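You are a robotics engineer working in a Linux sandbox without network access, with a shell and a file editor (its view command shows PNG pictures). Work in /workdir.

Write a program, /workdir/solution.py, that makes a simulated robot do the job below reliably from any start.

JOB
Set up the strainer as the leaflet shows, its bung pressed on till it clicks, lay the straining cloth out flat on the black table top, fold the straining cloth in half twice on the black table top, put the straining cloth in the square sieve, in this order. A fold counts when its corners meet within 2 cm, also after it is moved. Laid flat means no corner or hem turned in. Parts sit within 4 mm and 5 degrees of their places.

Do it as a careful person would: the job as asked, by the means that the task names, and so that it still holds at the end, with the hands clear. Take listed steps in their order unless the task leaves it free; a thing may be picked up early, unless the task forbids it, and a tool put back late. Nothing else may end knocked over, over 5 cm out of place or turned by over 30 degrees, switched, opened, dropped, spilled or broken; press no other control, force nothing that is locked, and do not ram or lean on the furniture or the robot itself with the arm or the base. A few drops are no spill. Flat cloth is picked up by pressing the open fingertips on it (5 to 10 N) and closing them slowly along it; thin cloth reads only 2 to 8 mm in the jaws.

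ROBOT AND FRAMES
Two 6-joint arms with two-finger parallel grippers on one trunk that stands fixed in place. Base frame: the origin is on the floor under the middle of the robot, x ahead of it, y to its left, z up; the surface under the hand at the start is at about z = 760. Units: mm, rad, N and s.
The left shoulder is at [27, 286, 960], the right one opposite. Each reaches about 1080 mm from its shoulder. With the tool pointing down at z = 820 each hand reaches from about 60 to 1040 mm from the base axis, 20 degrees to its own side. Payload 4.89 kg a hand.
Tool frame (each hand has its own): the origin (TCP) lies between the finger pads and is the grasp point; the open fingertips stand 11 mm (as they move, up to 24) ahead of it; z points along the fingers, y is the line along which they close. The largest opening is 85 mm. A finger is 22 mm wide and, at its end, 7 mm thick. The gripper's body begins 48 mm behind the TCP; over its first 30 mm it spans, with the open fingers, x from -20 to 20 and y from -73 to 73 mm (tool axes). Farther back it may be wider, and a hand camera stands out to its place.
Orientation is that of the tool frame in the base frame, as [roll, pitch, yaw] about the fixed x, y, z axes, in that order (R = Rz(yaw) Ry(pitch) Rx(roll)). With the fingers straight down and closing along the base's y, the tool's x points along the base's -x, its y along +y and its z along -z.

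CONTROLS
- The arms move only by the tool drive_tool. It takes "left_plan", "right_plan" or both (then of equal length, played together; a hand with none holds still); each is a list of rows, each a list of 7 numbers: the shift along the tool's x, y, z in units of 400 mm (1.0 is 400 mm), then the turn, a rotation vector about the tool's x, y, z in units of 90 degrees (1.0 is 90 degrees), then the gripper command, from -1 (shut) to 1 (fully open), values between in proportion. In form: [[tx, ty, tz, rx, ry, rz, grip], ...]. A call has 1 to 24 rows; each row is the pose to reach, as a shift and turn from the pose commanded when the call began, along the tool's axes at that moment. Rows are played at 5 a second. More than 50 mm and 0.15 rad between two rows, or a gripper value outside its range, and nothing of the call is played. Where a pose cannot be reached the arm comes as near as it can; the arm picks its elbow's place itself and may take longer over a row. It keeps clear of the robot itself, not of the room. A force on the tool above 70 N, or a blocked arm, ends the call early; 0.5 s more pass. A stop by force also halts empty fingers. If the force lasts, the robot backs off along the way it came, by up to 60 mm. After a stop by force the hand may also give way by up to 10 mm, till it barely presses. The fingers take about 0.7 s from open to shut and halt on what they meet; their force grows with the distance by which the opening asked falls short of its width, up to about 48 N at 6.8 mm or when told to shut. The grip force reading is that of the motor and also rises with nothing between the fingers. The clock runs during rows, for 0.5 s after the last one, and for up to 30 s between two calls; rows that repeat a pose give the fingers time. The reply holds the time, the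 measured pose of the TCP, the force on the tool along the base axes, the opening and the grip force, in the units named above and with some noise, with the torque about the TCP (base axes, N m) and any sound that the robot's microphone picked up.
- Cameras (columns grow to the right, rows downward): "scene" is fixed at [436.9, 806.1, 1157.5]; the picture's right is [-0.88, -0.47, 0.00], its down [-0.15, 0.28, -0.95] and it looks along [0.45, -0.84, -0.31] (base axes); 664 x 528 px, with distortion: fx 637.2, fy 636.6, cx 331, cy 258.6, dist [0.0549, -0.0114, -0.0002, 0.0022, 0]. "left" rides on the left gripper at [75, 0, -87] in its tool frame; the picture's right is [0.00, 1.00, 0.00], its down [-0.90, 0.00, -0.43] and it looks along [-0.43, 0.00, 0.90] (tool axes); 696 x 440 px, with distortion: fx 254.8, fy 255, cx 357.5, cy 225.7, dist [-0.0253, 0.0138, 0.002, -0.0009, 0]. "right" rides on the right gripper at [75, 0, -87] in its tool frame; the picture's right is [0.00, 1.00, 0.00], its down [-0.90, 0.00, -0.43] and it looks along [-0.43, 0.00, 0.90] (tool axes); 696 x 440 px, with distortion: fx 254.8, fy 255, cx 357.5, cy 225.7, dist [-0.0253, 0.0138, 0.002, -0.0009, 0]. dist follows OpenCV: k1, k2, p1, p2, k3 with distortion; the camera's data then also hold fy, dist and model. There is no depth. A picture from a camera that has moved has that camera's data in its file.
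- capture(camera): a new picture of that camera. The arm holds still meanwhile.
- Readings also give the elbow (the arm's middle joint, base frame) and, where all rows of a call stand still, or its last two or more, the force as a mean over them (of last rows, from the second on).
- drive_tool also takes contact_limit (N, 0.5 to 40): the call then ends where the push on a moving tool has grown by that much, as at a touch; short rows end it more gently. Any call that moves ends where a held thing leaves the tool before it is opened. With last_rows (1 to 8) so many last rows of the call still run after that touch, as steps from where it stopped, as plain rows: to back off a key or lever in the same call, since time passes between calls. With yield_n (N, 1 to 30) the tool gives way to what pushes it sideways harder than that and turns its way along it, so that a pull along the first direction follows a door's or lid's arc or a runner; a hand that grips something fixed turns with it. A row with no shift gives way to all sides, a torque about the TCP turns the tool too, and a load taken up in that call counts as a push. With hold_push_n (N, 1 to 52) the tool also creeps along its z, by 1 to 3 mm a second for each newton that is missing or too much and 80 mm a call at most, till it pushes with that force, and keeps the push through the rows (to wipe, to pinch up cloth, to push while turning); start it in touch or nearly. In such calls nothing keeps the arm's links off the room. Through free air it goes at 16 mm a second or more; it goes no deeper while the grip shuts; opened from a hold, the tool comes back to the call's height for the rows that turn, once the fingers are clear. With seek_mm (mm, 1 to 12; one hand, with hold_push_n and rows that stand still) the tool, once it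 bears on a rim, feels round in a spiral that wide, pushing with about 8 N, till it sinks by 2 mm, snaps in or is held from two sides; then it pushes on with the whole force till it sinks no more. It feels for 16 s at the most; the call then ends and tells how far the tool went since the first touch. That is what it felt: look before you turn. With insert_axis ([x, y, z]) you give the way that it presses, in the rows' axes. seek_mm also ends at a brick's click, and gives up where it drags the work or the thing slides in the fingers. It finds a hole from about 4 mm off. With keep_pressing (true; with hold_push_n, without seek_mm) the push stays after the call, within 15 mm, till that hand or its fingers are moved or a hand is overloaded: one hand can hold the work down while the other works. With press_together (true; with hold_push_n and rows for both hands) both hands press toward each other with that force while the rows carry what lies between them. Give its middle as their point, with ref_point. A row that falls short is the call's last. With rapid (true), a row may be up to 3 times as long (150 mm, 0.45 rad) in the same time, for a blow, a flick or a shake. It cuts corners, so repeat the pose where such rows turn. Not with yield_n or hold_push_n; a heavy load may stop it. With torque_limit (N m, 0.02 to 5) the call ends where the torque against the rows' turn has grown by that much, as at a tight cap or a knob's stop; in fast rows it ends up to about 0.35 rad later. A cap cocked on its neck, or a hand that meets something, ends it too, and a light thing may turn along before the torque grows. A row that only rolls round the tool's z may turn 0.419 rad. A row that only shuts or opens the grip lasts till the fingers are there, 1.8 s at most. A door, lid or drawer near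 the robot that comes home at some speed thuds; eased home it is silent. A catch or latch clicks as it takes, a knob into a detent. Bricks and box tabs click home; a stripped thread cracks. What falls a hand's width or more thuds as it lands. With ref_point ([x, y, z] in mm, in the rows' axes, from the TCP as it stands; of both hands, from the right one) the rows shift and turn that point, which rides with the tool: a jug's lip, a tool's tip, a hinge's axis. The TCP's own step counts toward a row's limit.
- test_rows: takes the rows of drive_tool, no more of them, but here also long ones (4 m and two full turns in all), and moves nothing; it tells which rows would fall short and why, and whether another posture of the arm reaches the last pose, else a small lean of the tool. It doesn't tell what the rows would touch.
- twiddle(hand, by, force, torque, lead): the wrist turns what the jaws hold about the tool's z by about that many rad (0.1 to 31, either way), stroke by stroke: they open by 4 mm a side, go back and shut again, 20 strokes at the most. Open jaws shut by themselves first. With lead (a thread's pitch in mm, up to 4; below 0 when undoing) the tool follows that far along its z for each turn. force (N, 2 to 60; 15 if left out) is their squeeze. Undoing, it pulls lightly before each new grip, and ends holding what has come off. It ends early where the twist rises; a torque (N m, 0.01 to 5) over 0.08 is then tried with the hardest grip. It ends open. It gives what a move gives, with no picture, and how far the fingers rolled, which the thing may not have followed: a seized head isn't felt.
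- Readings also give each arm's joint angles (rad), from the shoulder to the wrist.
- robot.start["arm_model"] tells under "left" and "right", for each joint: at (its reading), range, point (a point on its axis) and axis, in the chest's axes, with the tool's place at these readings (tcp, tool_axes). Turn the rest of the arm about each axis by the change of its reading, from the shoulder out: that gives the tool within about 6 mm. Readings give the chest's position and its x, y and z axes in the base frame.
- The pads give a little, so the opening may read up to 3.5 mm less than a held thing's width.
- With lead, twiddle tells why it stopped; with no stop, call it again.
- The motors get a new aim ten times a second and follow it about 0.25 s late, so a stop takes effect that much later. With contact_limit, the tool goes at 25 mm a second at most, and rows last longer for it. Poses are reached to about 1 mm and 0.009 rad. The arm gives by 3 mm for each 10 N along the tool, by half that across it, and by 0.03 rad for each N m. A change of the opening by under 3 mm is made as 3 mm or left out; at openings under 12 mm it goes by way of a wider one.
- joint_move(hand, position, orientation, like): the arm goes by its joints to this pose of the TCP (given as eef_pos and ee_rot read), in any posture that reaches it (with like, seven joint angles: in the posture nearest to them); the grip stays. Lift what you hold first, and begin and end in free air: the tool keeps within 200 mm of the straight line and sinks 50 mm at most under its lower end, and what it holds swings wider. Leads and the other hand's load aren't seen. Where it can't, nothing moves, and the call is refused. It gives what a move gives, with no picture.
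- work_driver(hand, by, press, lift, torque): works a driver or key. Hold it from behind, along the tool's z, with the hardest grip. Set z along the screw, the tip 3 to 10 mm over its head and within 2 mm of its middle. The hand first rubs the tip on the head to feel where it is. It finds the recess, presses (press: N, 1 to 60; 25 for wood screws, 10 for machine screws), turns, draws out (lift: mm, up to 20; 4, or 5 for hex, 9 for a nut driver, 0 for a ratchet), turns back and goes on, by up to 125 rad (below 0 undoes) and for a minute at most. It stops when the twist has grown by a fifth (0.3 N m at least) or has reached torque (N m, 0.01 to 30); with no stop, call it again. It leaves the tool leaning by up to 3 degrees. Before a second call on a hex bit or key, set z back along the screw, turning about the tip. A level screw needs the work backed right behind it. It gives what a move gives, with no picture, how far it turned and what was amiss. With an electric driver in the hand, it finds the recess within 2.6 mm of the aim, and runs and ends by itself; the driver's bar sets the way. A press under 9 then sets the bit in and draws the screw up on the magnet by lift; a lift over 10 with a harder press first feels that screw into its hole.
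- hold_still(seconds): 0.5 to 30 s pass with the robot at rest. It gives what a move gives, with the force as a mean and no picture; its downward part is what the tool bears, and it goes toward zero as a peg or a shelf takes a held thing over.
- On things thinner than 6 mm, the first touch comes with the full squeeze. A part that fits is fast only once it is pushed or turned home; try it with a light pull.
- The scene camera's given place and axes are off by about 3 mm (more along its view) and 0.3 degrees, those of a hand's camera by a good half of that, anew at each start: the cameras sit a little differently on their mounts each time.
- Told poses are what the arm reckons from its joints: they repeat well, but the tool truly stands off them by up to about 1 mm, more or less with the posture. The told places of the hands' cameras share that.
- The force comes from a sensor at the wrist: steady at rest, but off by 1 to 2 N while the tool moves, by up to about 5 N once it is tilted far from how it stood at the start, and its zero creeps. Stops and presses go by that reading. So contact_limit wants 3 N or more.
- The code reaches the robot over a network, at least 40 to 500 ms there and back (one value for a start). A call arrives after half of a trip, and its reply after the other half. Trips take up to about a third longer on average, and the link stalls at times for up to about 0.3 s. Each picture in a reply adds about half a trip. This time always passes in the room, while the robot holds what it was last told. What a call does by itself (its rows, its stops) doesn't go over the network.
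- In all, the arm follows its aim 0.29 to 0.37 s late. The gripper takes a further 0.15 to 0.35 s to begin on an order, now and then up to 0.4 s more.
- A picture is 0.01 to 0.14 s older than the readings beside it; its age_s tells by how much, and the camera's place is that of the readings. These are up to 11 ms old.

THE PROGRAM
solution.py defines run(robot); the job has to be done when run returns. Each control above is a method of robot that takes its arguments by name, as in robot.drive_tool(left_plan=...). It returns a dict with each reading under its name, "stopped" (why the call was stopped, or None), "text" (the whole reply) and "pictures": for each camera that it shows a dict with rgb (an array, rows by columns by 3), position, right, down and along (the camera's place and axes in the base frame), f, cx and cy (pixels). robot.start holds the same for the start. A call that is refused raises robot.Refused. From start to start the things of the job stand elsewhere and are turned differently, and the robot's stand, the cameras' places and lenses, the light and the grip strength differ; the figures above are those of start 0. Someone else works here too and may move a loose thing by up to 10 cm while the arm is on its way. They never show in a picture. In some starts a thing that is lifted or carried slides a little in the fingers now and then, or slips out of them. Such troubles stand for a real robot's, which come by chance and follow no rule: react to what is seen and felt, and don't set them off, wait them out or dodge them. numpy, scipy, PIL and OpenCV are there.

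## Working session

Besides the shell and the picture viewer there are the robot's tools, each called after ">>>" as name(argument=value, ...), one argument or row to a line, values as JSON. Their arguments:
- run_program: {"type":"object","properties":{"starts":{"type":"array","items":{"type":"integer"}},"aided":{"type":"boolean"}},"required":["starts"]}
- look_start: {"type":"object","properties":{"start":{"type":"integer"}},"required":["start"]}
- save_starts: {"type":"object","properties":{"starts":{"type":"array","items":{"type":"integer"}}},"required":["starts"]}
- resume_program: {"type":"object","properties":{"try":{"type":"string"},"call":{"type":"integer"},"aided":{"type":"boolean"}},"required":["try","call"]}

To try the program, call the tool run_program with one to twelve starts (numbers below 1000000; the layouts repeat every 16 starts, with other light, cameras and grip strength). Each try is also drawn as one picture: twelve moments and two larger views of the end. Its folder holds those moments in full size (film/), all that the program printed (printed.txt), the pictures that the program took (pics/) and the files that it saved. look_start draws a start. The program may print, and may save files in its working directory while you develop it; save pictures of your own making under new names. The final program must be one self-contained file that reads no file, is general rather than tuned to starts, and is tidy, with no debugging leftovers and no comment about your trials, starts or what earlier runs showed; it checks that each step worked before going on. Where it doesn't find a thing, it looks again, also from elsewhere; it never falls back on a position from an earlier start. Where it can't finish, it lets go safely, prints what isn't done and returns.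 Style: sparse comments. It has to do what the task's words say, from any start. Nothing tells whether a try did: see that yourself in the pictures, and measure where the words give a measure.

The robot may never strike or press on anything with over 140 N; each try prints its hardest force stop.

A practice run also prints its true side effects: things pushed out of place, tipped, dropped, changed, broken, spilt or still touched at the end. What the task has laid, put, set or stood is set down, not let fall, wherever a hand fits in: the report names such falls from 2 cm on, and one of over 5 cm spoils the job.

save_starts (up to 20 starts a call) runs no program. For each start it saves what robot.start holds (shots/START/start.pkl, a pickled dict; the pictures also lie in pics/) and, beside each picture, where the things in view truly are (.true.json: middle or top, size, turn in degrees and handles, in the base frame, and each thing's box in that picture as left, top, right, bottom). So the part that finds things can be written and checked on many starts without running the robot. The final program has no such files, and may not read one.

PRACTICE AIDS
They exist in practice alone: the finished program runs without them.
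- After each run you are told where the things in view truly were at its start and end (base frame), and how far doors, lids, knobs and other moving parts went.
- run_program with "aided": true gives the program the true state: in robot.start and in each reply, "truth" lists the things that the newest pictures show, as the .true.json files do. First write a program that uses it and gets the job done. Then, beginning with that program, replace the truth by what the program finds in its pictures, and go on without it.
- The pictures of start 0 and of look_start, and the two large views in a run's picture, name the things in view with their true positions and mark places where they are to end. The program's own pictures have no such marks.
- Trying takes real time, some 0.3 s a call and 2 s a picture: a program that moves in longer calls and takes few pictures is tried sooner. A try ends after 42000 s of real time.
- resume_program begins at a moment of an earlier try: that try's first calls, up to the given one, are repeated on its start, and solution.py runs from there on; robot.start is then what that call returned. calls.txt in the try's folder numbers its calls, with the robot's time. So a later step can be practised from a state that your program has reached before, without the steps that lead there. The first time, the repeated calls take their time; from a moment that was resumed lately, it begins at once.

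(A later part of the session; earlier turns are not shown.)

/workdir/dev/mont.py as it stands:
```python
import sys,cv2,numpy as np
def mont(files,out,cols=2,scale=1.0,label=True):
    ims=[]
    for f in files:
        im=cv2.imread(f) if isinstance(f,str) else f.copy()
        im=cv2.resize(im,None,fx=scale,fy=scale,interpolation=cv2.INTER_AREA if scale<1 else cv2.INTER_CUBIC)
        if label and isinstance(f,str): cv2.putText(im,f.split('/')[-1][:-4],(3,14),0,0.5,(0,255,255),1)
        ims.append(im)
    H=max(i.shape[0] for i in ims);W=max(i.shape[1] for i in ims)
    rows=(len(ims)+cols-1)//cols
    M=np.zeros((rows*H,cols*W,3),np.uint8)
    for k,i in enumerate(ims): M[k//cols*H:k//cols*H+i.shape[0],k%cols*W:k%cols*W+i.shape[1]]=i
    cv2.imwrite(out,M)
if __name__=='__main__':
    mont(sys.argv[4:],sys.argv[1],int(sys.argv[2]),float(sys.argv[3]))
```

```bash
cd /workdir; cat dev/e_arms.py dev/z_dev.py dev/m1.py dev/t.py dev/mk.sh
```

```text
# ---------------------------------------------------------------- the arms

def gripper_points(opening):
    """Points on the skin of the gripper and its camera, in the tool's frame."""
    w, tip = opening / 2, tip_length(opening)
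    layers = [(tip, 11, w, w + 7), (tip - 22, 12, w, w + 14), (tip - 44, 16, w, w + 26), (tip - 62, 20, 0, max(w + 31, 52))]
    points = [[x, s * y, z] for z, half, inner, outer in layers for s in (-1, 1)
              for x in (-half, 0, half) for y in np.linspace(inner, outer, 3)]
    ring = np.array([toward(a) for a in np.arange(12) * np.pi / 6])
    camera = box_corners((50, 75, 98), (-24, 0, 24), (-72, -115))
    return np.vstack([points, ring * 44 - UP * 75, ring * 46 - UP * 140, ring * 62 - UP * 200, camera])


class Arms:
    def __init__(self, robot, table):
        self.robot, self.table = robot, table
        self.now = robot.start
        self.asked = {h: 85.0 if self.width(h) > 83 else self.width(h) for h in HANDS}
        self.mount = {h: np.zeros(6) for h in HANDS}
        self.load = {h: np.zeros((0, 3)) for h in HANDS}
        self.sounds = ""
        chest = np.array(robot.start["chest position"], float)
        self.base = {h: chest + robot.start["arm_model"][h]["point"][0] for h in HANDS}

    def pos(self, hand):
        return np.array(self.now[hand + "_eef_pos"], float)

    def rot(self, hand):
        return Rotation.from_euler("xyz", self.now[hand + "_ee_rot"]).as_matrix()

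    def width(self, hand):
        return self.now[hand + "_gripper_width"]

    def force(self, hand):
        return np.array(self.now[hand + "_ft_force"], float)

    def torque(self, hand):
        return np.array(self.now[hand + "_wrist_torque"], float)

    def look(self, camera):
        pic = self.robot.capture(camera=camera)["pictures"][camera]
        return View(pic, self.width(camera), self.mount[camera]) if camera in HANDS else View(pic)

    def rest(self, seconds=0.5):
        self.now = self.robot.hold_still(seconds=seconds)

    def azimuth(self, hand, p, R):
        """The direction of the arm's plane."""
        wrist = p - 242 * R[:, 2] - self.base[hand]
        aside = np.arcsin(min(133 / max(norm(wrist[:2]), 1), 1))
        return bearing(wrist) + (aside if hand == "left" else -aside)

    def slack(self, hand, p, R):
        """How many mm, roughly, the pose lies within the arm's reach; below 0 if outside."""
        wrist = p - 242 * R[:, 2] - self.base[hand]
        azimuth = self.azimuth(hand, p, R)
        out, across = toward(azimuth), toward(azimuth + np.pi / 2)
        elbow_side = wrist - 100 * unit(np.cross(R[:, 2], across))
        span = np.hypot(elbow_side @ out, elbow_side[2])
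        twist = abs(wrap(heading_of(R) - azimuth))
        return min(803 - span, span - 200, 400 * (2.9 - twist))

    def clearance(self, p, R, points, heights):
        world = p + points @ R.T
        return float((world[:, 2] - self.table.grid.value(heights, world, TABLE)).min())

    def play(self, paths, **options):
        """Runs lists of (position, rotation, opening). True if a touch ended them."""
        count = max(len(path) for path in paths.values())
        for first in range(0, count, 24):
            plans = {}
            for hand, path in paths.items():
                p0, R0 = self.pos(hand), self.rot(hand)
                rows = [path[min(k, len(path) - 1)] for k in range(first, min(first + 24, count))]
                plans[hand + "_plan"] = [
                    np.r_[R0.T @ (p - p0) / 400, Rotation.from_matrix(R0.T @ R).as_rotvec() / (np.pi / 2),
                          np.clip(opening / 42.5 - 1, -1, 1)].tolist() for p, R, opening in rows]
                self.asked[hand] = rows[-1][2]
            try:
                self.now = self.robot.drive_tool(**plans, **options)
            except self.robot.Refused as refusal:
                self.rest()
                raise Mishap(f"a move was refused: {refusal}")
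            self.sounds += " ".join(line for line in self.now["text"].splitlines() if line.startswith("heard"))
            why = self.now["stopped"]
            if why and ("as much as was asked" in why or "seek_mm" in options):
                return True
            if why:
                raise Mishap(why)
        return False

    def rows(self, ways, step):
        """Even rows through each hand's waypoints (position, rotation, opening); None keeps a value."""
        paths = {hand: [] for hand in ways}
        last = {hand: (self.pos(hand), self.rot(hand), self.asked[hand]) for hand in ways}
        for stage in zip(*ways.values()):
            legs, count = {}, 1
            for hand, way in zip(ways, stage):
                p0, R0, _ = last[hand]
                way = (*way, None, None)[:3]
                p, R, opening = (old if new is None else new for old, new in zip(last[hand], way))
                p = np.asarray(p, float)
                a0, a1 = self.azimuth(hand, p0, R0), self.azimuth(hand, p, R)
                swing = wrap(heading_of(R) - a1) - wrap(heading_of(R0) - a0) + wrap(a1 - a0)
                tilt = Rotation.from_matrix(R0.T @ turn(-UP * swing) @ R).as_rotvec()
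                legs[hand], last[hand] = (p0, R0, p, swing, tilt, opening), (p, R, opening)
                count = max(count, norm(p - p0) / step, np.hypot(swing, norm(tilt)) / 0.13)
            count = int(np.ceil(count))
            for hand, (p0, R0, p, swing, tilt, opening) in legs.items():
                paths[hand] += [(p0 + (p - p0) * f, turn(UP * swing * f) @ R0 @ turn(tilt * f), opening)
                                for f in np.arange(1, count + 1) / count]
        return paths

    def move_all(self, ways, step=44.0, **options):
        return self.play(self.rows(ways, step), **options)

    def move(self, hand, p=None, R=None, opening=None, step=44.0, **options):
        return self.move_all({hand: [(p, R, opening)]}, step, **options)

    def settle(self, hand, p, R):
        for _ in range(3):
            if norm(self.pos(hand) - p) < 0.45 and Rotation.from_matrix(R.T @ self.rot(hand)).magnitude() < 0.0025:
                return
            self.move(hand, p, R)

    def jaws(self, hand, opening):
        self.play({hand: [(self.pos(hand), self.rot(hand), opening)] * 3})

    def route(self, hand, p, R, opening=None, margin=18.0):
        """Waypoints up, across at the least height that clears everything, and down."""
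        p0, R0 = self.pos(hand), self.rot(hand)
        opening = self.asked[hand] if opening is None else opening
        points = np.vstack([gripper_points(max(opening, self.width(hand))), self.load[hand]])
        heights = self.table.heights(margin=12)
        level = self.rows({hand: [(at(p, p0[2]), R)]}, 20.0)[hand]
        z = p0[2] + margin - min(self.clearance(q, Q, points, heights) for q, Q, _ in level + [(p0, R0, 0)])
        if z <= min(p0[2], p[2]):
            return [(p0, R0), (p, R, opening), (p,)]
        return [(at(p0, max(z, p0[2])), R0), (at(p, max(z, p[2])), R, opening), (p,)]

    def travel(self, hand, p, R, opening=None, step=44.0):
        self.give_way(OTHER[hand], p)
        self.move_all({hand: self.route(hand, p, R, opening)}, step)
        if norm(self.pos(hand) - p) > 4:
            self.move(hand, p, R, step=step)
        if norm(self.pos(hand) - p) > 8:
            raise Mishap(f"the {hand} hand doesn't get to its place")

    def home(self, hand):
        return at(self.base[hand] + [380, 40 if hand == "left" else -40, 0], TABLE + 270), down()

    def park(self, hand):
        if norm(self.pos(hand) - self.home(hand)[0]) > 20:
            self.move_all({hand: self.route(hand, *self.home(hand), margin=40)})

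    def give_way(self, hand, p):
        """Parks an idle hand that is near where the other one is going."""
        side = 1 if hand == "left" else -1
        inner = min(side * self.pos(hand)[1], side * self.base[hand][1])
        if self.width(hand) > 14 and inner - max(side * p[1], side * self.pos(OTHER[hand])[1]) < 330:
            self.park(hand)

    def eye_pose(self, hand, target, heading, height, ahead, lean=0.0):
        """A pose with the camera so far over and behind the target, or as near to that as is safe."""
        heights, points = self.table.heights(margin=12), gripper_points(85)
        inward = unit(at(self.base[hand] - target, 0))
        for back in np.arange(0, 260, 15.0):
            R = down(heading, lean)
            p = target + UP * height - toward(heading) * ahead + inward * back - R @ CAMERA_AT
            if self.slack(hand, p, R) > 0 and self.clearance(p, R, points, heights) > 25:
                return p, R
        return None

    def inspect(self, hand, target, heading, height, ahead, opening=85.0):
        for change in (0, 0.5, -0.5, 1.0, -1.0, np.pi):
            pose = self.eye_pose(hand, np.asarray(target, float)[:3], heading + change, height, ahead)
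            if pose is not None:
                self.travel(hand, *pose, opening)
                return self.look(hand)
        raise Mishap(f"the {hand} hand can't look there")


import pickle, builtins, traceback, time
np.set_printoptions(precision=2, suppress=True, linewidth=200)
_S = {"t": 0.0, "n": 0, "meta": [], "calls": 0}

def print(*a, **k):
    with open("log.txt", "a") as f:
        builtins.print(f"[{_S['calls']} {_S['t']:.0f}s p{_S['n']}]", *a, file=f)

class Spy:
    def __init__(self, robot):
        self._r, self.start, self.Refused = robot, robot.start, robot.Refused
        self.truth = robot.start.get("truth")
    def __getattr__(self, name):
        f = getattr(self._r, name)
        def call(**k):
            r = f(**k)
            _S["calls"] += 1
            _S["t"] = r.get("time", _S["t"])
            if name == "capture":
                self.truth = r.get("truth"); self.pic = r["pictures"][k["camera"]]
            extra = [l for l in r["text"].split("\n") if not l.startswith(("left", "right", "chest", "time", "taken")) and "as much as was" not in l]
            if extra: print("   >>", " | ".join(extra)[:300])
            return r
        return call

_look = Arms.look
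def _look2(self, camera):
    v = _look(self, camera)
    _S["n"] += 1
    pic = {k: x for k, x in self.robot.pic.items() if k != "rgb"}
    _S["meta"].append(dict(pic=pic, cam=camera, opening=self.width(camera) if camera in HANDS else None, mount=self.mount.get(camera),
                           truth=self.robot.truth, call=_S["calls"], now={k: x for k, x in self.now.items() if k not in ("pictures", "text", "truth", "arm_model")}))
    pickle.dump(_S["meta"], open("meta.pkl", "wb"))
    v.truth = self.robot.truth
    for t in v.truth or []:
        if t["name"] == "straining cloth" and _S.get("cloth"):
            print("   truth", np.array(t["own_corners"]).astype(int).tolist(), t["top_z"], t["lies_open"])
    return v
Arms.look = _look2

def run(robot):
    try:
        main(Spy(robot))
    except BaseException:
        print(traceback.format_exc())
        builtins.print(traceback.format_exc().splitlines()[-1])

def main(robot):
    job = Strainer(robot)
    job.set_up()
import sys,glob,json,pickle,time
sys.path.insert(0,'/workdir/dev')
for _f in sorted(glob.glob('/workdir/dev/[a-y]_*.py')): exec(compile(open(_f).read(),_f,'exec'))
from mont import mont
np.set_printoptions(precision=2,suppress=True,linewidth=200)
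def load(f,mount=None,opening=85):
    d=pickle.load(open(f,'rb'))
    pic,r=d[0],d[1]
    if len(d)>2:
        opening=d[2]
        if mount is None: mount=d[3]
    v=View(pic,None if pic['rgb'].shape[0]==528 else opening,mount);v.reply=r
    return v
def things(r,name): return [t for t in r['truth'] if t['name']==name and 'centre' in t]
def bgr(v): return v.rgb[...,::-1].copy()
def dots(im,px,col=(0,0,255),r=1):
    for p in np.atleast_2d(px):
        if np.isfinite(p).all(): cv2.circle(im,(int(p[0]*16),int(p[1]*16)),r*16,col,-1,cv2.LINE_AA,4)
    return im
class Run:
    def __init__(s,d):
        s.d=d if '/' in d else glob.glob(f'/workdir/runs/{d}')[0]
        s.meta=pickle.load(open(s.d+'/meta.pkl','rb'));s.files=sorted(glob.glob(s.d+'/pics/*.png'),key=lambda f:int(f.split('/')[-1].split('_')[0]))[-len(s.meta):]
    def __len__(s): return len(s.meta)
    def __getitem__(s,n):
        n=n-1 if n>0 else n
        m=s.meta[n];pic=dict(m['pic']);pic['rgb']=cv2.imread(s.files[n])[...,::-1]
        v=View(pic,m['opening'],m['mount']);v.meta=m;v.truth=m['truth'];return v
    def show(s,ns,out='/workdir/tmp/a.png',cols=3,scale=.7):
        ims=[]
        for n in ns:
            im=cv2.imread(s.files[n-1 if n>0 else n]);cv2.putText(im,f'p{n}',(5,22),0,.8,(0,255,255),2);ims.append(im)
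        mont(ims,out,cols,scale)
#!/bin/bash
cd /workdir; cat dev/[a-y]_*.py dev/z_dev.py dev/$1.py > solution.py; python3 -m py_compile solution.py && date
```

```bash
cd /workdir; sed -n 1,330p dev/f_strainer.py
```

```text
# ---------------------------------------------------------------- the job

class Bench:
    """Finding things, and the grasps that all parts share."""

    def __init__(self, robot):
        self.table = Table()
        self.arms = Arms(robot, self.table)
        self.pan = None

    def overview(self, shift=0.0):
        views = []
        for x, lean in ((400.0, -0.1), (690.0, 0.0)):
            self.arms.move_all({h: [(at(self.arms.pos(h), max(self.arms.pos(h)[2], TABLE + 300)),),
                                    ([x + shift, y + shift, TABLE + 440], down(0, lean), 85.0)]
                                for h, y in zip(HANDS, (260, -210))}, 48.0)
            views += [self.arms.look(h) for h in HANDS]
        return views

    def survey(self):
        table = self.table
        for shift in (0.0, 60.0, -50.0):
            views = self.overview(shift)
            pan = search_pan(views)
            if pan is not None and table.find_top(views) and table.find_board(views) and table.find_leaflet(views):
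                break
        else:
            raise GiveUp("the table, the pan, the board or the leaflet can't be seen")
        self.set_pan(pan)
        table.trim_top()
        self.note_loose_things(views)
        return views

    def note_loose_things(self, views):
        table = self.table
        sieve = search_sieve(views, table.grid)
        if sieve is not None:
            self.mark_sieve(sieve)
        cloth = table.cloth_in(views)
        if cloth is not None:
            table.things["cloth"] = morph(cloth, cv2.MORPH_DILATE, 1), CLOTH_HEAP

    def set_pan(self, pose):
        self.pan = pose
        self.table.mark("pan", square(pose, pose[2], PAN_SIDE + 2), PAN_HEIGHT)

    def mark_sieve(self, pose):
        self.table.mark("sieve", square(pose, pose[3], SIEVE_SIDE + 2), pose[2] - TABLE + 2)

    def pan_point(self, x=0.0, y=0.0, z=0.0):
        return at(self.pan, TABLE) + turn(UP * self.pan[2]) @ [x, y, z]

    def calibrate_on_pan(self, far_views):
        """Measures the pan from several sides, and with it how the left camera sits on its hand."""
        arms = self.arms
        for _ in range(3):
            rim = self.pan_point(z=PAN_HEIGHT)
            radial = bearing(rim - arms.base["left"])
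            views = [arms.inspect("left", rim, radial + h, height, ahead)
                     for h, height, ahead in ((0.1, 300, 50), (1.6, 250, 30), (-1.3, 260, 30), (-1.3, 170, 40))]
            greys = [v.grey for v in views]
            pose, mount, share = fit_outline(views, greys, pan_outline, self.pan, [20, 20, 0.2, 1], 2,
                                             (9, 4, 2.5, 2), arms.mount["left"])
            notches = notch_evidence(views, pose)
            if share > 0.8 and abs(notches) > 1.5:
                both = fit_outline(views + far_views, greys + [v.grey for v in far_views], pan_outline, pose,
                                   [20, 20, 0.2, 1], 2, (2.5, 2), mount)
                if both[2] > 0.8 and norm(both[0][:2] - pose[:2]) < 1.5:
                    pose, mount = both[:2]
                pose[2] = wrap(pose[2] + (notches < 0) * np.pi / 2, np.pi)
                arms.mount["left"] = mount
                return self.set_pan(pose)
            far_views = self.overview()
            pose = search_pan(far_views)
            far_views = far_views[::2]
            if pose is not None:
                self.set_pan(pose)
        raise GiveUp("the pan can't be made out")

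    def recheck_pan(self, view):
        """Follows small shifts of the pan; after a large one, finds it anew."""
        pose, _, share = fit_outline([view], [view.grey], pan_outline, self.pan, [3, 3, 0.03, 0.3], 2, (4, 2.5, 2))
        if share < 0.6:
            raise PanMoved("the pan isn't where it was")
        self.set_pan(pose)

    def refind_pan(self):
        views = self.overview()
        pose = search_pan(views)
        if pose is not None:
            self.set_pan(pose)
        self.calibrate_on_pan(views[::2])

    def best_pose(self, hand, options, opening, without):
        """Of (position, rotation, merit) the best one that the hand reaches without touching anything else."""
        arms, points = self.arms, gripper_points(opening)
        maps = [self.table.heights(without, margin) for margin in (0, 6, 15)]
        best = None
        for p, R, merit, *rest in options:
            slack = min(arms.slack(hand, p, R), arms.slack(hand, p + UP * 110, R))
            clear = [arms.clearance(p, R, points, heights) > -1.5 for heights in maps]
            score = merit + min(slack, 40) / 40 + 3 * clear[0] + sum(clear)
            hard = arms.clearance(p, R, points, self.table.heights(without + ("cloth",))) if not clear[0] else 0
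            if slack > 0 and hard > -1.5 and (best is None or score > best[0]):
                best = score, p, R, *rest
        return None if best is None else best[1:]

    def grasp(self, hand, p, R, opening, shut, widths):
        """Goes down to p with the fingers open, shuts them, and checks that they hold something of that width."""
        arms = self.arms
        arms.travel(hand, p + UP * 32, R, opening)
        arms.settle(hand, p + UP * 32, R)
        touched = arms.move(hand, p, R, step=5.0, contact_limit=5)
        if touched and arms.pos(hand)[2] > p[2] + 4:
            arms.move(hand, p + UP * 50)
            raise Mishap("the fingers met something on the way down")
        if touched:
            arms.move(hand, arms.pos(hand) + UP * 0.8)
        arms.jaws(hand, shut)
        if not widths[0] < arms.width(hand) < widths[1]:
            arms.jaws(hand, opening)
            arms.move(hand, p + UP * 50)
            raise Mishap("the fingers didn't get hold of it")

    def let_go(self, hand, opening, rise=45.0):
        arms = self.arms
        arms.jaws(hand, opening)
        arms.load[hand] = np.zeros((0, 3))
        arms.move(hand, arms.pos(hand) + UP * rise, step=20.0)

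    def set_down(self, hand, p, R, opening):
        """Lowers what the hand holds till it stands, about at the pose p, and lets go."""
        arms = self.arms
        arms.travel(hand, p + UP * 14, R, step=32.0)
        arms.move(hand, p - UP * 8, R, step=4.0, contact_limit=4)
        self.let_go(hand, opening)

    def free_spot(self, radius, without, near):
        """The middle of a bare patch that both hands reach, as near to a place as may be."""
        grid, room = self.table.grid, self.table.room(without)
        reach = np.max([np.linalg.norm(grid.xy - self.arms.base[h][:2], axis=2) for h in HANDS], axis=0)
        score = np.minimum(room, radius) - 0.04 * np.linalg.norm(grid.xy - near[:2], axis=2)
        score -= np.maximum(reach - 780, 0) + np.maximum(330 - grid.xy[..., 0], 0)
        return grid.place(np.unravel_index(np.argmax(score), grid.shape))

    def recover(self):
        """After a mishap: sets down whatever a hand still holds, and lifts both hands clear."""
        arms = self.arms
        arms.rest()
        for hand in HANDS:
            try:
                if len(arms.load[hand]) and arms.width(hand) > 0.6 and arms.asked[hand] < arms.width(hand):
                    p, R = arms.pos(hand), arms.rot(hand)
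                    middle = R @ arms.load[hand].mean(0)
                    spot = self.free_spot(150, (), p)
                    floor = TABLE - (arms.load[hand] @ R.T)[:, 2].min()
                    self.set_down(hand, at(spot - middle[:2], floor), R, arms.width(hand) + 16)
            except Mishap as mishap:
                print("while setting down:", mishap)
            arms.load[hand] = np.zeros((0, 3))
            try:
                if arms.asked[hand] < 14:
                    arms.jaws(hand, arms.width(hand) + 14)
                arms.move(hand, at(arms.pos(hand), max(arms.pos(hand)[2], TABLE + 150)), step=25.0)
            except Mishap as mishap:
                print("while lifting clear:", mishap)

    def persist(self, what, step, tries):
        """Repeats a step till it reports that its work is done."""
        for _ in range(tries):
            try:
                if step():
                    print("done:", what)
                    return
            except Mishap as mishap:
                print(f"{what}: {mishap}")
                self.recover()
                self.sighting = None
                if isinstance(mishap, PanMoved):
                    self.refind_pan()
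        raise GiveUp(f"no success with {what}")


class Strainer(Bench):
    """The leaflet's steps: bung, bars, sieve."""

    def __init__(self, robot):
        super().__init__(robot)
        self.sighting = None
        self.filled = set()
        self.pressed = False

    def look_round(self):
        views = self.overview(np.random.uniform(-40, 40))
        self.note_loose_things(views)
        return views

    def nearer_hand(self, p, reach=860):
        return "left" if norm((p[:3] - self.arms.base["left"])[:2]) < reach or p[1] > -60 else "right"

    # ------------------------------------------------------------ bung

    def measure_bung(self, hand, near):
        radial = bearing(near - self.arms.base[hand])
        views = [self.arms.inspect(hand, near, radial, 230, 100)]
        outline = red_blob(views[0], near)
        if outline is not None:
            near = views[0].on_plane(outline.mean(0), near[2])
        views.append(self.arms.inspect(hand, near, radial, 180, 0))
        found = fit_bung(views, near) or fit_bung(views[1:], near)
        if found is None:
            raise Mishap("the bung isn't where it was")
        centre, axis = found
        if axis[2] > 0.5:
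            return centre, -axis if shows_hole(views[1], centre, axis) else axis
        axis = axis * np.sign(axis @ (views[0].pos - centre))
        heading = bearing(-axis)
        view = self.arms.inspect(hand, centre, heading, 160, 100)
        axis = axis * np.sign(axis @ (view.pos - centre))
        return centre, -axis if shows_hole(view, centre, axis) else axis

    def take_bung(self, hand, centre):
        options = []
        for heading in np.radians(np.arange(-180, 180, 15)):
            for lean in (0.0, 0.15, 0.3):
                R = down(heading, lean)
                lowest = tip_length(BUNG_SIZE) * np.cos(lean) + 11 * np.sin(lean)
                p = centre + UP * (lowest - 5)
                p -= toward(heading) * (p[2] - centre[2]) * np.tan(lean)
                swing = abs(wrap(heading - heading_of(self.arms.rot(hand))))
                options.append((p, R, -2 * lean - 0.15 * swing))
        pose = self.best_pose(hand, options, 40, ("bung",))
        if pose is None:
            raise Mishap("no way to reach the bung")
        self.grasp(hand, *pose, 40, 17, (19.5, 26))
        p, R = self.arms.pos(hand), self.arms.rot(hand)
        held = R.T @ (centre - p) * [1, 0, 1]
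        self.arms.load[hand] = held + box_corners((-12, 12), (-12, 12), (-12, 12)) @ R
        return held

    def press_bung(self, held):
        """Sets the held bung on the nipple and pushes till it clicks."""
        arms = self.arms
        grip = arms.rot("left")
        nipple = self.pan_point(z=NIPPLE_TOP + BUNG_SIZE / 2)
        options = []
        for swing in np.radians(np.arange(-180, 180, 15)):
            R = turn(UP * swing) @ grip
            options.append((nipple - R @ held, R, -0.2 * abs(wrap(heading_of(R) - bearing(nipple - arms.base["left"])))))
        pose = self.best_pose("left", options, 40, ("pan",))
        if pose is None:
            raise Mishap("no way to reach the nipple")
        p, R = pose
        arms.travel("left", p + UP * 130, R, step=36.0)
        self.recheck_pan(arms.look("left"))
        p = self.pan_point(z=NIPPLE_TOP + BUNG_SIZE / 2) - R @ held
        arms.move("left", p + UP * 8, R, step=30.0)
        arms.settle("left", p + UP * 8, R)
        arms.sounds = ""
        arms.move("left", p - UP * 16, R, step=3.0, contact_limit=6)
        print("touch", arms.pos("left") - p, arms.force("left"))
        arms.load["left"] = np.zeros((0, 3))
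        if not self.clicked():
            arms.play({"left": [(arms.pos("left"), arms.rot("left"), 0.0)] * 12},
                      hold_push_n=26, seek_mm=4, insert_axis=(R.T @ -UP).tolist())
        print("pushed", arms.pos("left") - p, arms.force("left"))
        self.let_go("left", 40, 70)

    def clicked(self):
        return "snap" in self.arms.sounds or "click" in self.arms.sounds

    def push_bung_home(self, centre):
        """Presses on the bung's top with the shut fingertips."""
        arms = self.arms
        top = centre + UP * (BUNG_SIZE / 2 + tip_length(0))
        options = [(top, down(h), -abs(wrap(h - heading_of(arms.rot("left"))))) for h in np.radians(np.arange(0, 360, 15))]
        pose = self.best_pose("left", options, 0, ("pan",))
        if pose is None:
            raise Mishap("no way to reach the nipple")
        arms.travel("left", top + UP * 60, pose[1], 0.0)
        arms.move("left", top + UP * 6, pose[1], step=25.0)
        arms.settle("left", top + UP * 6, pose[1])
        arms.move("left", top - UP * 8, pose[1], step=3.0, contact_limit=6)
        arms.play({"left": [(arms.pos("left"), arms.rot("left"), 0.0)] * 15}, hold_push_n=52)
        print("pressed", arms.pos("left") - top, arms.force("left"))
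        arms.move("left", top + UP * 60, step=20.0)

    def fit_bung_step(self):
        if self.sighting is None:
            self.sighting = search_bung(self.look_round(), self.table.grid)
            if self.sighting is None:
                return False
        near, self.sighting = self.sighting, None
        hand = self.nearer_hand(near)
        centre, axis = self.measure_bung(hand, near)
        print("bung", centre, axis, centre - self.pan_point())
        if norm((centre - self.pan_point())[:2]) < 3 and axis[2] > 0.5:
            seated = centre[2] < TABLE + BUNG_SEAT + 3.5
            if seated and (self.clicked() or self.pressed):
                return True
            self.push_bung_home(centre)
            self.pressed = True
        else:
            self.press_bung(self.take_bung(hand, centre))
        self.sighting = self.pan_point(z=BUNG_SEAT)
        return False

    # ------------------------------------------------------------ bars

    def seat(self, notch):
        return self.pan_point(0, NOTCHES[notch], NOTCH_FLOOR + BAR_HEIGHT / 2)

    def loose_bars(self, views, z):
        found = [b for v in views for b in search_bars(v, z)]
        near = [b for b in found if self.table.grid.value(self.table.top, b)[0]]
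        return [b for b in near if all(norm(b[:2] - self.seat(n)[:2]) > 25 for n in self.filled)]

    def measure_bar(self, hand, near):
        """Looks at a bar from straight above and from its side."""
        arms = self.arms
        radial = bearing(near[:3] - arms.base[hand])
        across = radial + wrap(near[3] + np.pi / 2 - radial, np.pi)
        views = [arms.inspect(hand, near[:3], across, 215, 100)]
        found = search_bars(views[0], near[2], near[:2] - 260, near[:2] + 260)
        if not found:
            raise Mishap("the bar isn't where it was")
        pose = min(found, key=lambda b: norm(b[:2] - near[:2]))
        views.append(arms.inspect(hand, pose[:3], across, 190, 0))
        pose, _, share = fit_outline(views, [whiteness(v) for v in views], bar_outline, pose,
```

```bash
cd /workdir; sed -n 330,600p dev/f_strainer.py
```

```text
        pose, _, share = fit_outline(views, [whiteness(v) for v in views], bar_outline, pose,
                                     [20, 20, 15, 0.2, 0.1], 3, (12, 6, 3, 2))
        print("bar", pose, share)
        if share < 0.6:
            raise Mishap("the bar can't be made out")
        return pose

    def bar_grips(self, pose):
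        """Tool poses on a bar: off its middle, so that the camera sees the nearer head."""
        for flip in (0, np.pi):
            frame = bar_frame(pose) @ turn(UP * flip)
            for lean in (0.0, 0.15):
                R = frame @ down(0, lean)
                lowest = tip_length(BAR_WIDTH) * np.cos(lean) + 11 * np.sin(lean)
                z = lowest - BAR_HEIGHT / 2 + 1.5
                yield pose[:3] + frame @ [-42 - z * np.tan(lean), 0, z], R, -4 * lean, frame

    def take_bar(self, hand, pose):
        grip = self.best_pose(hand, self.bar_grips(pose), 30, ("board", "bar", "pan"))
        if grip is None:
            return None
        p, R, frame = grip
        self.grasp(hand, p, R, 30, 0, (7, 13))
        p, now = self.arms.pos(hand), self.arms.rot(hand)
        centre, frame = now.T @ (pose[:3] - p) * [1, 0, 1], R.T @ frame
        self.arms.load[hand] = centre + box_corners(np.linspace(-121, 121, 13), (-10, 10), (-6, 5)) @ frame.T
        self.arms.move(hand, p + UP * 30, step=15.0)
        return centre, frame

    def bar_in_hand(self, view, centre, frame):
        """The held bar's middle and axes in the tool's frame, as the picture shows them."""
        p, R = self.arms.pos("left"), self.arms.rot("left")
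        axis = R @ frame[:, 0]
        start = np.r_[p + R @ centre, bearing(axis), -np.arcsin(axis[2])]
        pose, _, share = fit_outline([view], [whiteness(view)], bar_outline, start, [4, 4, 1.5, 0.02, 0.03], 3, (14, 7, 3, 2))
        print("in hand", R.T @ (pose[:3] - p) - centre, np.degrees(pose[3:] - start[3:]), share)
        if share < 0.7:
            return centre, frame
        return R.T @ (pose[:3] - p) * [1, 0, 1], R.T @ bar_frame(np.r_[pose[:3], start[3], pose[4]])

    def insert_bar(self, notch, centre, frame):
        arms = self.arms
        centre, frame = self.bar_in_hand(arms.look("left"), centre, frame)

        def tool_pose(flip, along=0.0, aside=0.0, swing=0.0):
            target = turn(UP * (self.pan[2] + flip + swing))
            R = target @ frame.T
            return self.seat(notch) + target @ [along, aside, 0] - R @ centre, R

        def ease(flip):
            p, R = tool_pose(flip)
            slack = min(arms.slack("left", p, R), arms.slack("left", p + UP * 130, R))
            return min(slack, 40) - 4 * abs(wrap(heading_of(R) - heading_of(arms.rot("left"))))

        flip = max((0, np.pi), key=ease)
        p, R = tool_pose(flip)
        arms.travel("left", p + UP * 120, R, step=36.0)
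        self.recheck_pan(arms.look("left"))
        above = PAN_HEIGHT - NOTCH_FLOOR + 4
        for nudge in ((0, 0, 0), (0, 1, 0), (0, -1, 0), (2, 0, 0), (-2, 0, 0), (0, 0.6, 0.008), (0, -0.6, -0.008),
                      (0, 0.6, -0.008), (0, -0.6, 0.008), (0, 2, 0), (0, -2, 0)):
            p, R = tool_pose(flip, *nudge)
            arms.move("left", p + UP * above, R, step=30.0)
            arms.settle("left", p + UP * above, R)
            arms.move("left", p - UP * 4, R, step=3.0, contact_limit=3.5)
            print("insert", nudge, arms.pos("left") - p, arms.force("left"), arms.torque("left"))
            if arms.pos("left")[2] < p[2] + 4:
                self.let_go("left", 22, 50)
                return
            arms.move("left", arms.pos("left") + UP * 5)
        raise Mishap("the bar doesn't go into its notches")

    def seated_bars(self):
        """Which notches hold a bar, going by two pictures of the pan."""
        radial = bearing(self.pan_point() - self.arms.base["left"])
        across = radial + wrap(self.pan[2] + np.pi / 2 - radial, np.pi)
        views = [self.arms.inspect("left", self.pan_point(z=PAN_HEIGHT), across, 260, ahead) for ahead in (100, 10)]
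        self.recheck_pan(views[1])
        seated = set()
        for notch in range(3):
            start = np.r_[self.seat(notch), self.pan[2], 0]
            pose, _, share = fit_outline(views, [whiteness(v) for v in views], bar_outline, start,
                                         [3, 3, 5, 0.02, 0.05], 3, (4, 2.5, 2))
            print("seated?", notch, pose - start, share)
            if share > 0.55 and norm(pose[:3] - start[:3]) < 4.5 and abs(pose[4]) < 0.03:
                seated.add(notch)
        return seated

    def fit_bars_step(self):
        arms, table = self.arms, self.table
        if len(self.filled) == 3:
            self.filled = self.seated_bars()
            return len(self.filled) == 3
        if self.sighting is None:
            board = table.grid.xy[table.things["board"][0]]
            near = at(board[board[:, 0] < board[:, 0].min() + 200].mean(0), TABLE + RAIL_HEIGHT)
            bars = self.loose_bars([arms.inspect("right", near, 0.0, 330, 60)], TABLE + RAIL_HEIGHT + BAR_HEIGHT / 2)
            if not bars:
                self.filled = self.seated_bars()
                if len(self.filled) == 3:
                    return True
                bars = self.loose_bars(self.look_round(), TABLE + 12)
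            if not bars:
                return False
            self.sighting = min(bars, key=lambda b: b[0])
        near, self.sighting = self.sighting, None
        hand = self.nearer_hand(near, 800)
        pose = self.measure_bar(hand, near)
        held = self.take_bar(hand, pose)
        if held is None:
            raise Mishap("no way to reach the bar")
        if hand == "left":
            notch = min(set(range(3)) - self.filled)
            self.insert_bar(notch, *held)
            self.filled.add(notch)
            return False
        spot = at(self.free_spot(135, (), at(arms.base["left"] + arms.base["right"], 0) / 2 + [450, 0, 0]), TABLE + BAR_HEIGHT / 2)
        yaw = np.pi / 2 * np.sign(wrap(bearing(arms.rot(hand) @ held[1][:, 0])))
        R = turn(UP * yaw) @ held[1].T
        self.set_down(hand, spot - R @ held[0], R, 30)
        self.sighting = np.r_[spot, yaw, 0]
        return False

    # ------------------------------------------------------------ sieve

    def measure_sieve(self, hand, near):
        arms = self.arms
        radial = bearing(near[:3] - arms.base[hand])
        views = [arms.inspect(hand, near[:3], radial, 300, 90)]
        found = search_sieve(views, self.table.grid)
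        if found is None:
            raise Mishap("the sieve isn't where it was")
        if norm(found[:2] - near[:2]) > 25:
            near = found
        views.append(arms.inspect(hand, near[:3], radial + 0.8, 240, 10))
        pose, _, share = fit_outline(views, [v.tint(1) * 200 for v in views], sieve_outline, near,
                                     [20, 20, 15, 0.2, 0.05, 0.05, 0.7], 2, (16, 8, 4, 2.5))
        print("sieve", pose, share)
        if share < 0.6:
            raise Mishap("the sieve can't be made out")
        self.mark_sieve(pose)
        return pose

    def sieve_grips(self, pose):
        """Tool poses on the middle of each wall, with the sieve's axes seen from that wall."""
        for wall in range(4):
            frame = sieve_frame(pose) @ turn(UP * wall * np.pi / 2)
            for heading in (np.pi / 2, -np.pi / 2):
                p = pose[:3] + frame @ [SIEVE_SIDE / 2 - SIEVE_WALL / 2, 0, tip_length(0) - SIEVE_BITE]
                yield p, frame @ down(heading), frame

    def take_sieve(self, hand, pose):
        """Grips the wall from which the sieve can be brought to its next place."""
        options = []
        for p, R, frame in self.sieve_grips(pose):
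            held = R.T @ (pose[:3] - p), R.T @ frame
            ahead = self.sieve_target(hand, *held)
            if ahead is not None:
                options.append((p, R, ahead[2] - 0.15 * abs(wrap(heading_of(R) - heading_of(ahead[1]))), held))
        grip = self.best_pose(hand, options, 30, ("sieve", "board", "pan"))
        if grip is None:
            return None
        p, R, (centre, frame) = grip
        self.grasp(hand, p, R, 30, 0, (0.4, 8))
        print("sieve width", self.arms.width(hand))
        centre = centre + R.T @ (p - self.arms.pos(hand)) * [1, 0, 1]
        edge = np.linspace(-105, 105, 8)
        self.arms.load[hand] = centre + box_corners(edge, edge, (-SIEVE_HEIGHT - 6, 0)) @ frame.T
        del self.table.things["sieve"]
        self.arms.move(hand, self.arms.pos(hand) + UP * 35, step=12.0)
        return centre, frame

    def sieve_target(self, hand, centre, frame):
        """The best tool pose, and its merit, for setting the sieve down: in the pan, or where the left hand gets at it."""
        arms = self.arms
        if hand == "left":
            place, yaw = self.pan_point(z=NOTCH_FLOOR + BAR_HEIGHT + SIEVE_HEIGHT), self.pan[2]
        else:
            place, yaw = at(self.free_spot(150, ("sieve",), np.array([480.0, 0.0])), TABLE + SIEVE_HEIGHT), 0.0
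        heights, points = self.table.heights(("pan", "sieve", "cloth"), 12), gripper_points(30)
        options = []
        for k in range(4):
            R = turn(UP * (yaw + k * np.pi / 2)) @ frame.T
            p = place - R @ centre
            slack = min(arms.slack(hand, p, R), arms.slack(hand, p + UP * 110, R))
            if slack > 0 and arms.clearance(p, R, points, heights) > 0:
                options.append((p, R, min(slack, 60) / 60 - norm((p - arms.base[hand])[:2]) / 1000))
        return max(options, key=lambda o: o[2]) if options else None

    def sieve_in_hand(self, view, centre, frame):
        p, R = self.arms.pos("left"), self.arms.rot("left")
        axes = R @ frame
        start = np.r_[p + R @ centre, bearing(axes[:, 0]), -axes[1, 2], axes[0, 2], SIEVE_SIDE]
        pose, _, share = fit_outline([view], [view.tint(1) * 200], sieve_outline, start,
                                     [4, 4, 6, 0.02, 0.06, 0.06, 0.3], 2, (16, 8, 4, 2.5))
        print("sieve in hand", R.T @ (pose[:3] - p) - centre, np.degrees(pose[3:6] - start[3:6]), share)
        return centre, frame

    def insert_sieve(self, centre, frame):
        arms = self.arms
        centre, frame = self.sieve_in_hand(arms.look("left"), centre, frame)
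        p, R, _ = self.sieve_target("left", centre, frame)
        arms.travel("left", p + UP * 40, R, step=30.0)
        centre, frame = self.sieve_in_hand(arms.look("left"), centre, frame)
        above = PAN_HEIGHT - NOTCH_FLOOR - BAR_HEIGHT + 10
        for nudge in ((0, 0), (3, 0), (-3, 0), (0, 3), (0, -3), (3, 3), (-3, -3), (3, -3), (-3, 3)):
            q = p + R @ [*nudge, 0]
            arms.move("left", q + UP * above, R, step=20.0)
            arms.settle("left", q + UP * above, R)
            arms.move("left", q - UP * 4, R, step=3.0, contact_limit=5)
            print("insert", nudge, arms.pos("left") - q, arms.force("left"), arms.torque("left"))
            if arms.pos("left")[2] < q[2] + 4:
                self.let_go("left", 18, 50)
                return
            arms.move("left", arms.pos("left") + UP * 5)
        raise Mishap("the sieve doesn't go into the pan")

    def fit_sieve_step(self):
        if self.sighting is None:
            self.sighting = search_sieve(self.look_round(), self.table.grid)
            if self.sighting is None:
                return False
        near, self.sighting = self.sighting, None
        hand = self.nearer_hand(near, 800)
        pose = self.measure_sieve(hand, near)
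        place = self.pan_point(z=NOTCH_FLOOR + BAR_HEIGHT + SIEVE_HEIGHT)
        print("sieve off", pose[:3] - place, np.degrees(wrap(pose[3] - self.pan[2], np.pi / 2)))
        if norm(pose[:2] - place[:2]) < 3.5 and abs(pose[2] - place[2]) < 4 and norm(pose[4:6]) < 0.025:
            self.sieve = pose
            return True
        held = self.take_sieve(hand, pose)
        if held is None:
            raise Mishap("no way to reach the sieve")
        if hand == "left":
            self.insert_sieve(*held)
            self.sighting = np.r_[place, self.pan[2], 0, 0, SIEVE_SIDE]
        else:
            p, R, _ = self.sieve_target(hand, *held)
            self.set_down(hand, p, R, 30)
            self.sighting = np.r_[p + R @ held[0], 0, 0, 0, SIEVE_SIDE]
        self.mark_sieve(self.sighting)
        return False

    def set_up(self):
        views = self.survey()
        self.calibrate_on_pan(views[::2])
        print("pan", self.pan, self.arms.mount)
        self.sighting = search_bung(views, self.table.grid)
        self.persist("the bung", self.fit_bung_step, 8)
        self.persist("the bars", self.fit_bars_step, 20)
        self.sighting = search_sieve(views, self.table.grid)
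        self.persist("the sieve", self.fit_sieve_step, 10)
```

```bash
cd /workdir; ls runs/010_start0 runs/010_start0/film; cat runs/010_start0/log.txt | cut -c1-200 | head -90; cat shots/1/pics/*left*.true.json | head -c 2500
```

```text
runs/010_start0:
calls.txt
film
film.png
log.txt
meta.pkl
pics
printed.txt
solution.py

runs/010_start0/film:
00_0s.png
01_33s.png
02_60s.png
03_83s.png
04_108s.png
05_139s.png
06_195s.png
07_243s.png
08_301s.png
09_378s.png
10_495s.png
11_580s.png
[15 28s p8] pan [820.   319.86   0.03 221.83] {'left': array([-0.38,  0.03, -1.32,  0.  ,  0.  , -0.  ]), 'right': array([0., 0., 0., 0., 0., 0.])}
[20 38s p10] bung [610.23  17.54 774.9 ] [0. 0. 1.] [-209.77 -302.32   14.9 ]
[33 60s p11] touch [ 0.6  -0.44 -0.48] [-0.3  0.1  0.7]
[34 65s p11]    >> the left tool went since the first touch: [-2.3, 0.8, -5.9] | stopped in row 3 (left hand): it sank and bears again, or is held from two sides; the commanded pose is now the measure
[34 65s p11] pushed [-1.3   0.46 -6.38] [-1.3 -0.2  3.6]
[40 74s p13] bung [818.96 319.13 784.77] [0. 0. 1.] [-1.05 -0.33 24.77]
[47 87s p13]    >> heard: snap
[47 87s p13] pressed [ 0.84  0.47 -6.97] [-13.4   1.5  51.6]
[52 93s p15] bung [820.11 319.57 781.23] [0. 0. 1.] [ 0.09  0.11 21.23]
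[52 93s p15] done: the bung
[58 103s p18] bar [ 642.53 -409.4   775.89    1.49   -0.  ] 1.0
[67 122s p18]    >> stopped in row 7 (right hand): the held thing left the tool; the commanded pose is now the measured one
[67 122s p18] the bars: stopped in row 7 (right hand): the held thing left the tool; the commanded pose is now the measured one
[77 139s p21] bar [ 591.68 -354.81  764.63    1.36   -0.  ] 0.8442028985507246
[83 150s p21] the bars: the fingers met something on the way down
[92 165s p24] bar [ 548.26 -434.05  764.41    1.36    0.  ] 0.8043478260869565
[108 197s p26] bar [486.96 112.26 770.97   1.57  -0.  ] 0.8260869565217391
[116 211s p27] in hand [-2.86 -0.16  0.06] [0.01 0.52] 0.5084745762711864
[123 222s p28] insert (0, 0, 0) [-0.05 -0.72 20.81] [-0.2 -0.5  0.1] [ 0.08 -0.02 -0.01]
[129 230s p28] insert (0, 1, 0) [-0.22 -0.02  5.71] [-0.1 -0.1  1.4] [ 0.05  0.08 -0.01]
[135 237s p28] insert (0, -1, 0) [-0.88  0.08 21.41] [-0.7 -0.5  0.2] [ 0.13 -0.1  -0.01]
[141 244s p28] insert (2, 0, 0) [ 0.55  0.02 20.51] [-0.3 -0.7 -0.2] [ 0.1  -0.06  0.  ]
[147 251s p28] insert (-2, 0, 0) [-0.15 -0.65 23.41] [-0.4 -0.4  0.5] [ 0.06 -0.01  0.  ]
[153 260s p28] insert (0, 0.6, 0.008) [-0.54 -0.18  5.91] [-0.3 -0.5  1.5] [-0.04  0.03 -0.14]
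[159 267s p28] insert (0, -0.6, -0.008) [ 0.54  0.35 21.01] [-0.1  0.   1. ] [-0.02 -0.14 -0.02]
[165 274s p28] insert (0, 0.6, -0.008) [-1.03  0.15 14.41] [-0.3 -0.8 -0.8] [ 0.03 -0.04  0.03]
[171 281s p28] insert (0, -0.6, 0.008) [ 0.01 -0.08 19.01] [-0.5  2.2 -0.7] [ 0.18 -0.01 -0.2 ]
[177 288s p28] insert (0, 2, 0) [ 0.21  0.68 22.61] [-0.2 -0.6 -0.2] [ 0.02 -0.01  0.03]
[183 295s p28] insert (0, -2, 0) [-0.01 -0.42 20.71] [-0.9  3.1 -1.2] [ 0.14 -0.07 -0.22]
[184 296s p28] the bars: the bar doesn't go into its notches
[197 318s p31] bar [ 688.43 -412.97  775.76    1.49   -0.  ] 1.0
[214 354s p33] bar [499.18 112.46 759.45   1.49   0.06] 0.427536231884058
[214 354s p33] the bars: the bar can't be made out
[223 368s p36] bar [ 734.2  -416.49  775.63    1.49    0.  ] 1.0
[241 405s p38] bar [498.35 128.83 771.82   1.44   0.13] 0.30597014925373134
[241 405s p38] the bars: the bar can't be made out
[250 420s p41] bar [ 900.47 -387.23  774.86    0.94    0.01] 0.5615942028985508
[250 420s p41] the bars: the bar can't be made out
[259 434s p44] bar [ 906.8  -378.75  775.84    0.94    0.  ] 0.44565217391304346
[259 434s p44] the bars: the bar can't be made out
[268 448s p47] bar [ 899.11 -388.8   775.45    0.94   -0.01] 0.6195652173913043
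[268 448s p47] the bars: no way to reach the bar
[277 463s p50] bar [ 899.99 -387.61  774.26    0.94    0.01] 0.6268115942028986
[277 463s p50] the bars: no way to reach the bar
[286 477s p53] bar [ 899.85 -387.65  774.88    0.94    0.01] 0.6086956521739131
[286 477s p53] the bars: no way to reach the bar
[295 491s p56] bar [ 907.17 -378.44  774.46    0.94    0.  ] 0.5144927536231884
[295 491s p56] the bars: the bar can't be made out
[304 505s p59] bar [ 899.69 -388.07  774.7     0.94    0.  ] 0.6086956521739131
[304 505s p59] the bars: no way to reach the bar
[313 519s p62] bar [ 906.73 -378.66  773.76    0.94    0.01] 0.44565217391304346
[313 519s p62] the bars: the bar can't be made out
[322 533s p65] bar [ 907.38 -377.99  774.3     0.94    0.  ] 0.5398550724637681
[322 533s p65] the bars: the bar can't be made out
[331 547s p68] bar [ 899.73 -387.8   774.78    0.94    0.01] 0.6304347826086957
[331 547s p68] the bars: no way to reach the bar
[340 561s p71] bar [ 900.38 -387.07  774.3     0.94    0.01] 0.5905797101449275
[340 561s p71] the bars: the bar can't be made out
[349 575s p74] bar [ 901.58 -386.15  773.4     0.94    0.02] 0.5398550724637681
[349 575s p74] the bars: the bar can't be made out
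[352 580s p74] Traceback (most recent call last):
  File "solution.py", line 1445, in run
    main(Spy(robot))
    ~~~~^^^^^^^^^^^^
  File "solution.py", line 1452, in main
    job.set_up()
    ~~~~~~~~~~^^
  File "solution.py", line 1398, in set_up
    self.persist("the bars", self.fit_bars_step, 20)
    ~~~~~~~~~~~~^^^^^^^^^^^^^^^^^^^^^^^^^^^^^^^^^^^^
  File "solution.py", line 1001, in persist
    raise GiveUp(f"no success with {what}")
<run_path>.GiveUp: no success with the bars

{"time_s": 0.0, "things": [{"name": "straining pan", "centre": [667.0, 469.0, 790.0], "size": [221.0, 221.0, 60.0], "yaw": -141.0, "tilt": 0, "foot_top_z": [760.0, 820.0], "box": [358, 112, 564, 309]}, {"name": "support bar", "centre": [472.0, -221.0, 781.0], "size": [241.0, 20.0, 11.0], "yaw": -104.0, "tilt": 0, "foot_top_z": [776.0, 787.0], "box": [-12, 86, 49, 112]}, {"name": "support bar", "centre": [516.0, -232.0, 781.0], "size": [241.0, 20.0, 11.0], "yaw": -104.0, "tilt": 0, "foot_top_z": [776.0, 787.0], "box": [-10, 121, 58, 148]}, {"name": "support bar", "centre": [561.0, -243.0, 781.0], "size": [241.0, 20.0, 11.0], "yaw": -104.0, "tilt": 0, "foot_top_z": [776.0, 787.0], "box": [-9, 152, 67, 178]}, {"name": "square sieve", "centre": [766.0, -334.0, 786.0], "size": [208.0, 208.0, 36.0], "yaw": -81.0, "tilt": 0, "foot_top_z": [768.0, 804.0], "box": [-11, 206, 88, 328]}, {"name": "drain bung", "centre": [481.0, 263.0, 772.0], "size": [24.0, 24.0, 24.0], "yaw": 53.0, "tilt": 0, "foot_top_z": [760.0, 784.0], "box": [309, 77, 329, 98]}, {"name": "straining cloth", "centre": [673.0, 99.0, 778.0], "corners": [[621.0, 204.0, 762.0], [548.0, 143.0, 773.0], [677.0, 16.0, 780.0], [768.0, 136.0, 761.0]], "top_z": 816.0, "own_corners": [[666.0, 79.0, 761.0], [748.0, 36.0, 774.0], [768.0, 136.0, 761.0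], [573.0, 140.0, 761.0]], "lies_open": 0.28, "box": [173, 140, 292, 266]}, {"name": "black table top", "top": [675.0, 150.0, 760.0], "size": [760.0, 1200.0], "yaw": 0.0}, {"name": "square sieve", "top": [766.0, -334.0, 772.0], "size": [200.0, 200.0], "yaw": -81.0}, {"name": "sieve board", "centre": [635.0, -261.0, 768.0], "size": [250.0, 380.0, 16.0], "yaw": -104.0, "tilt": 0, "foot_top_z": [760.0, 776.0], "box": [-13, 69, 108, 302]}]}
```

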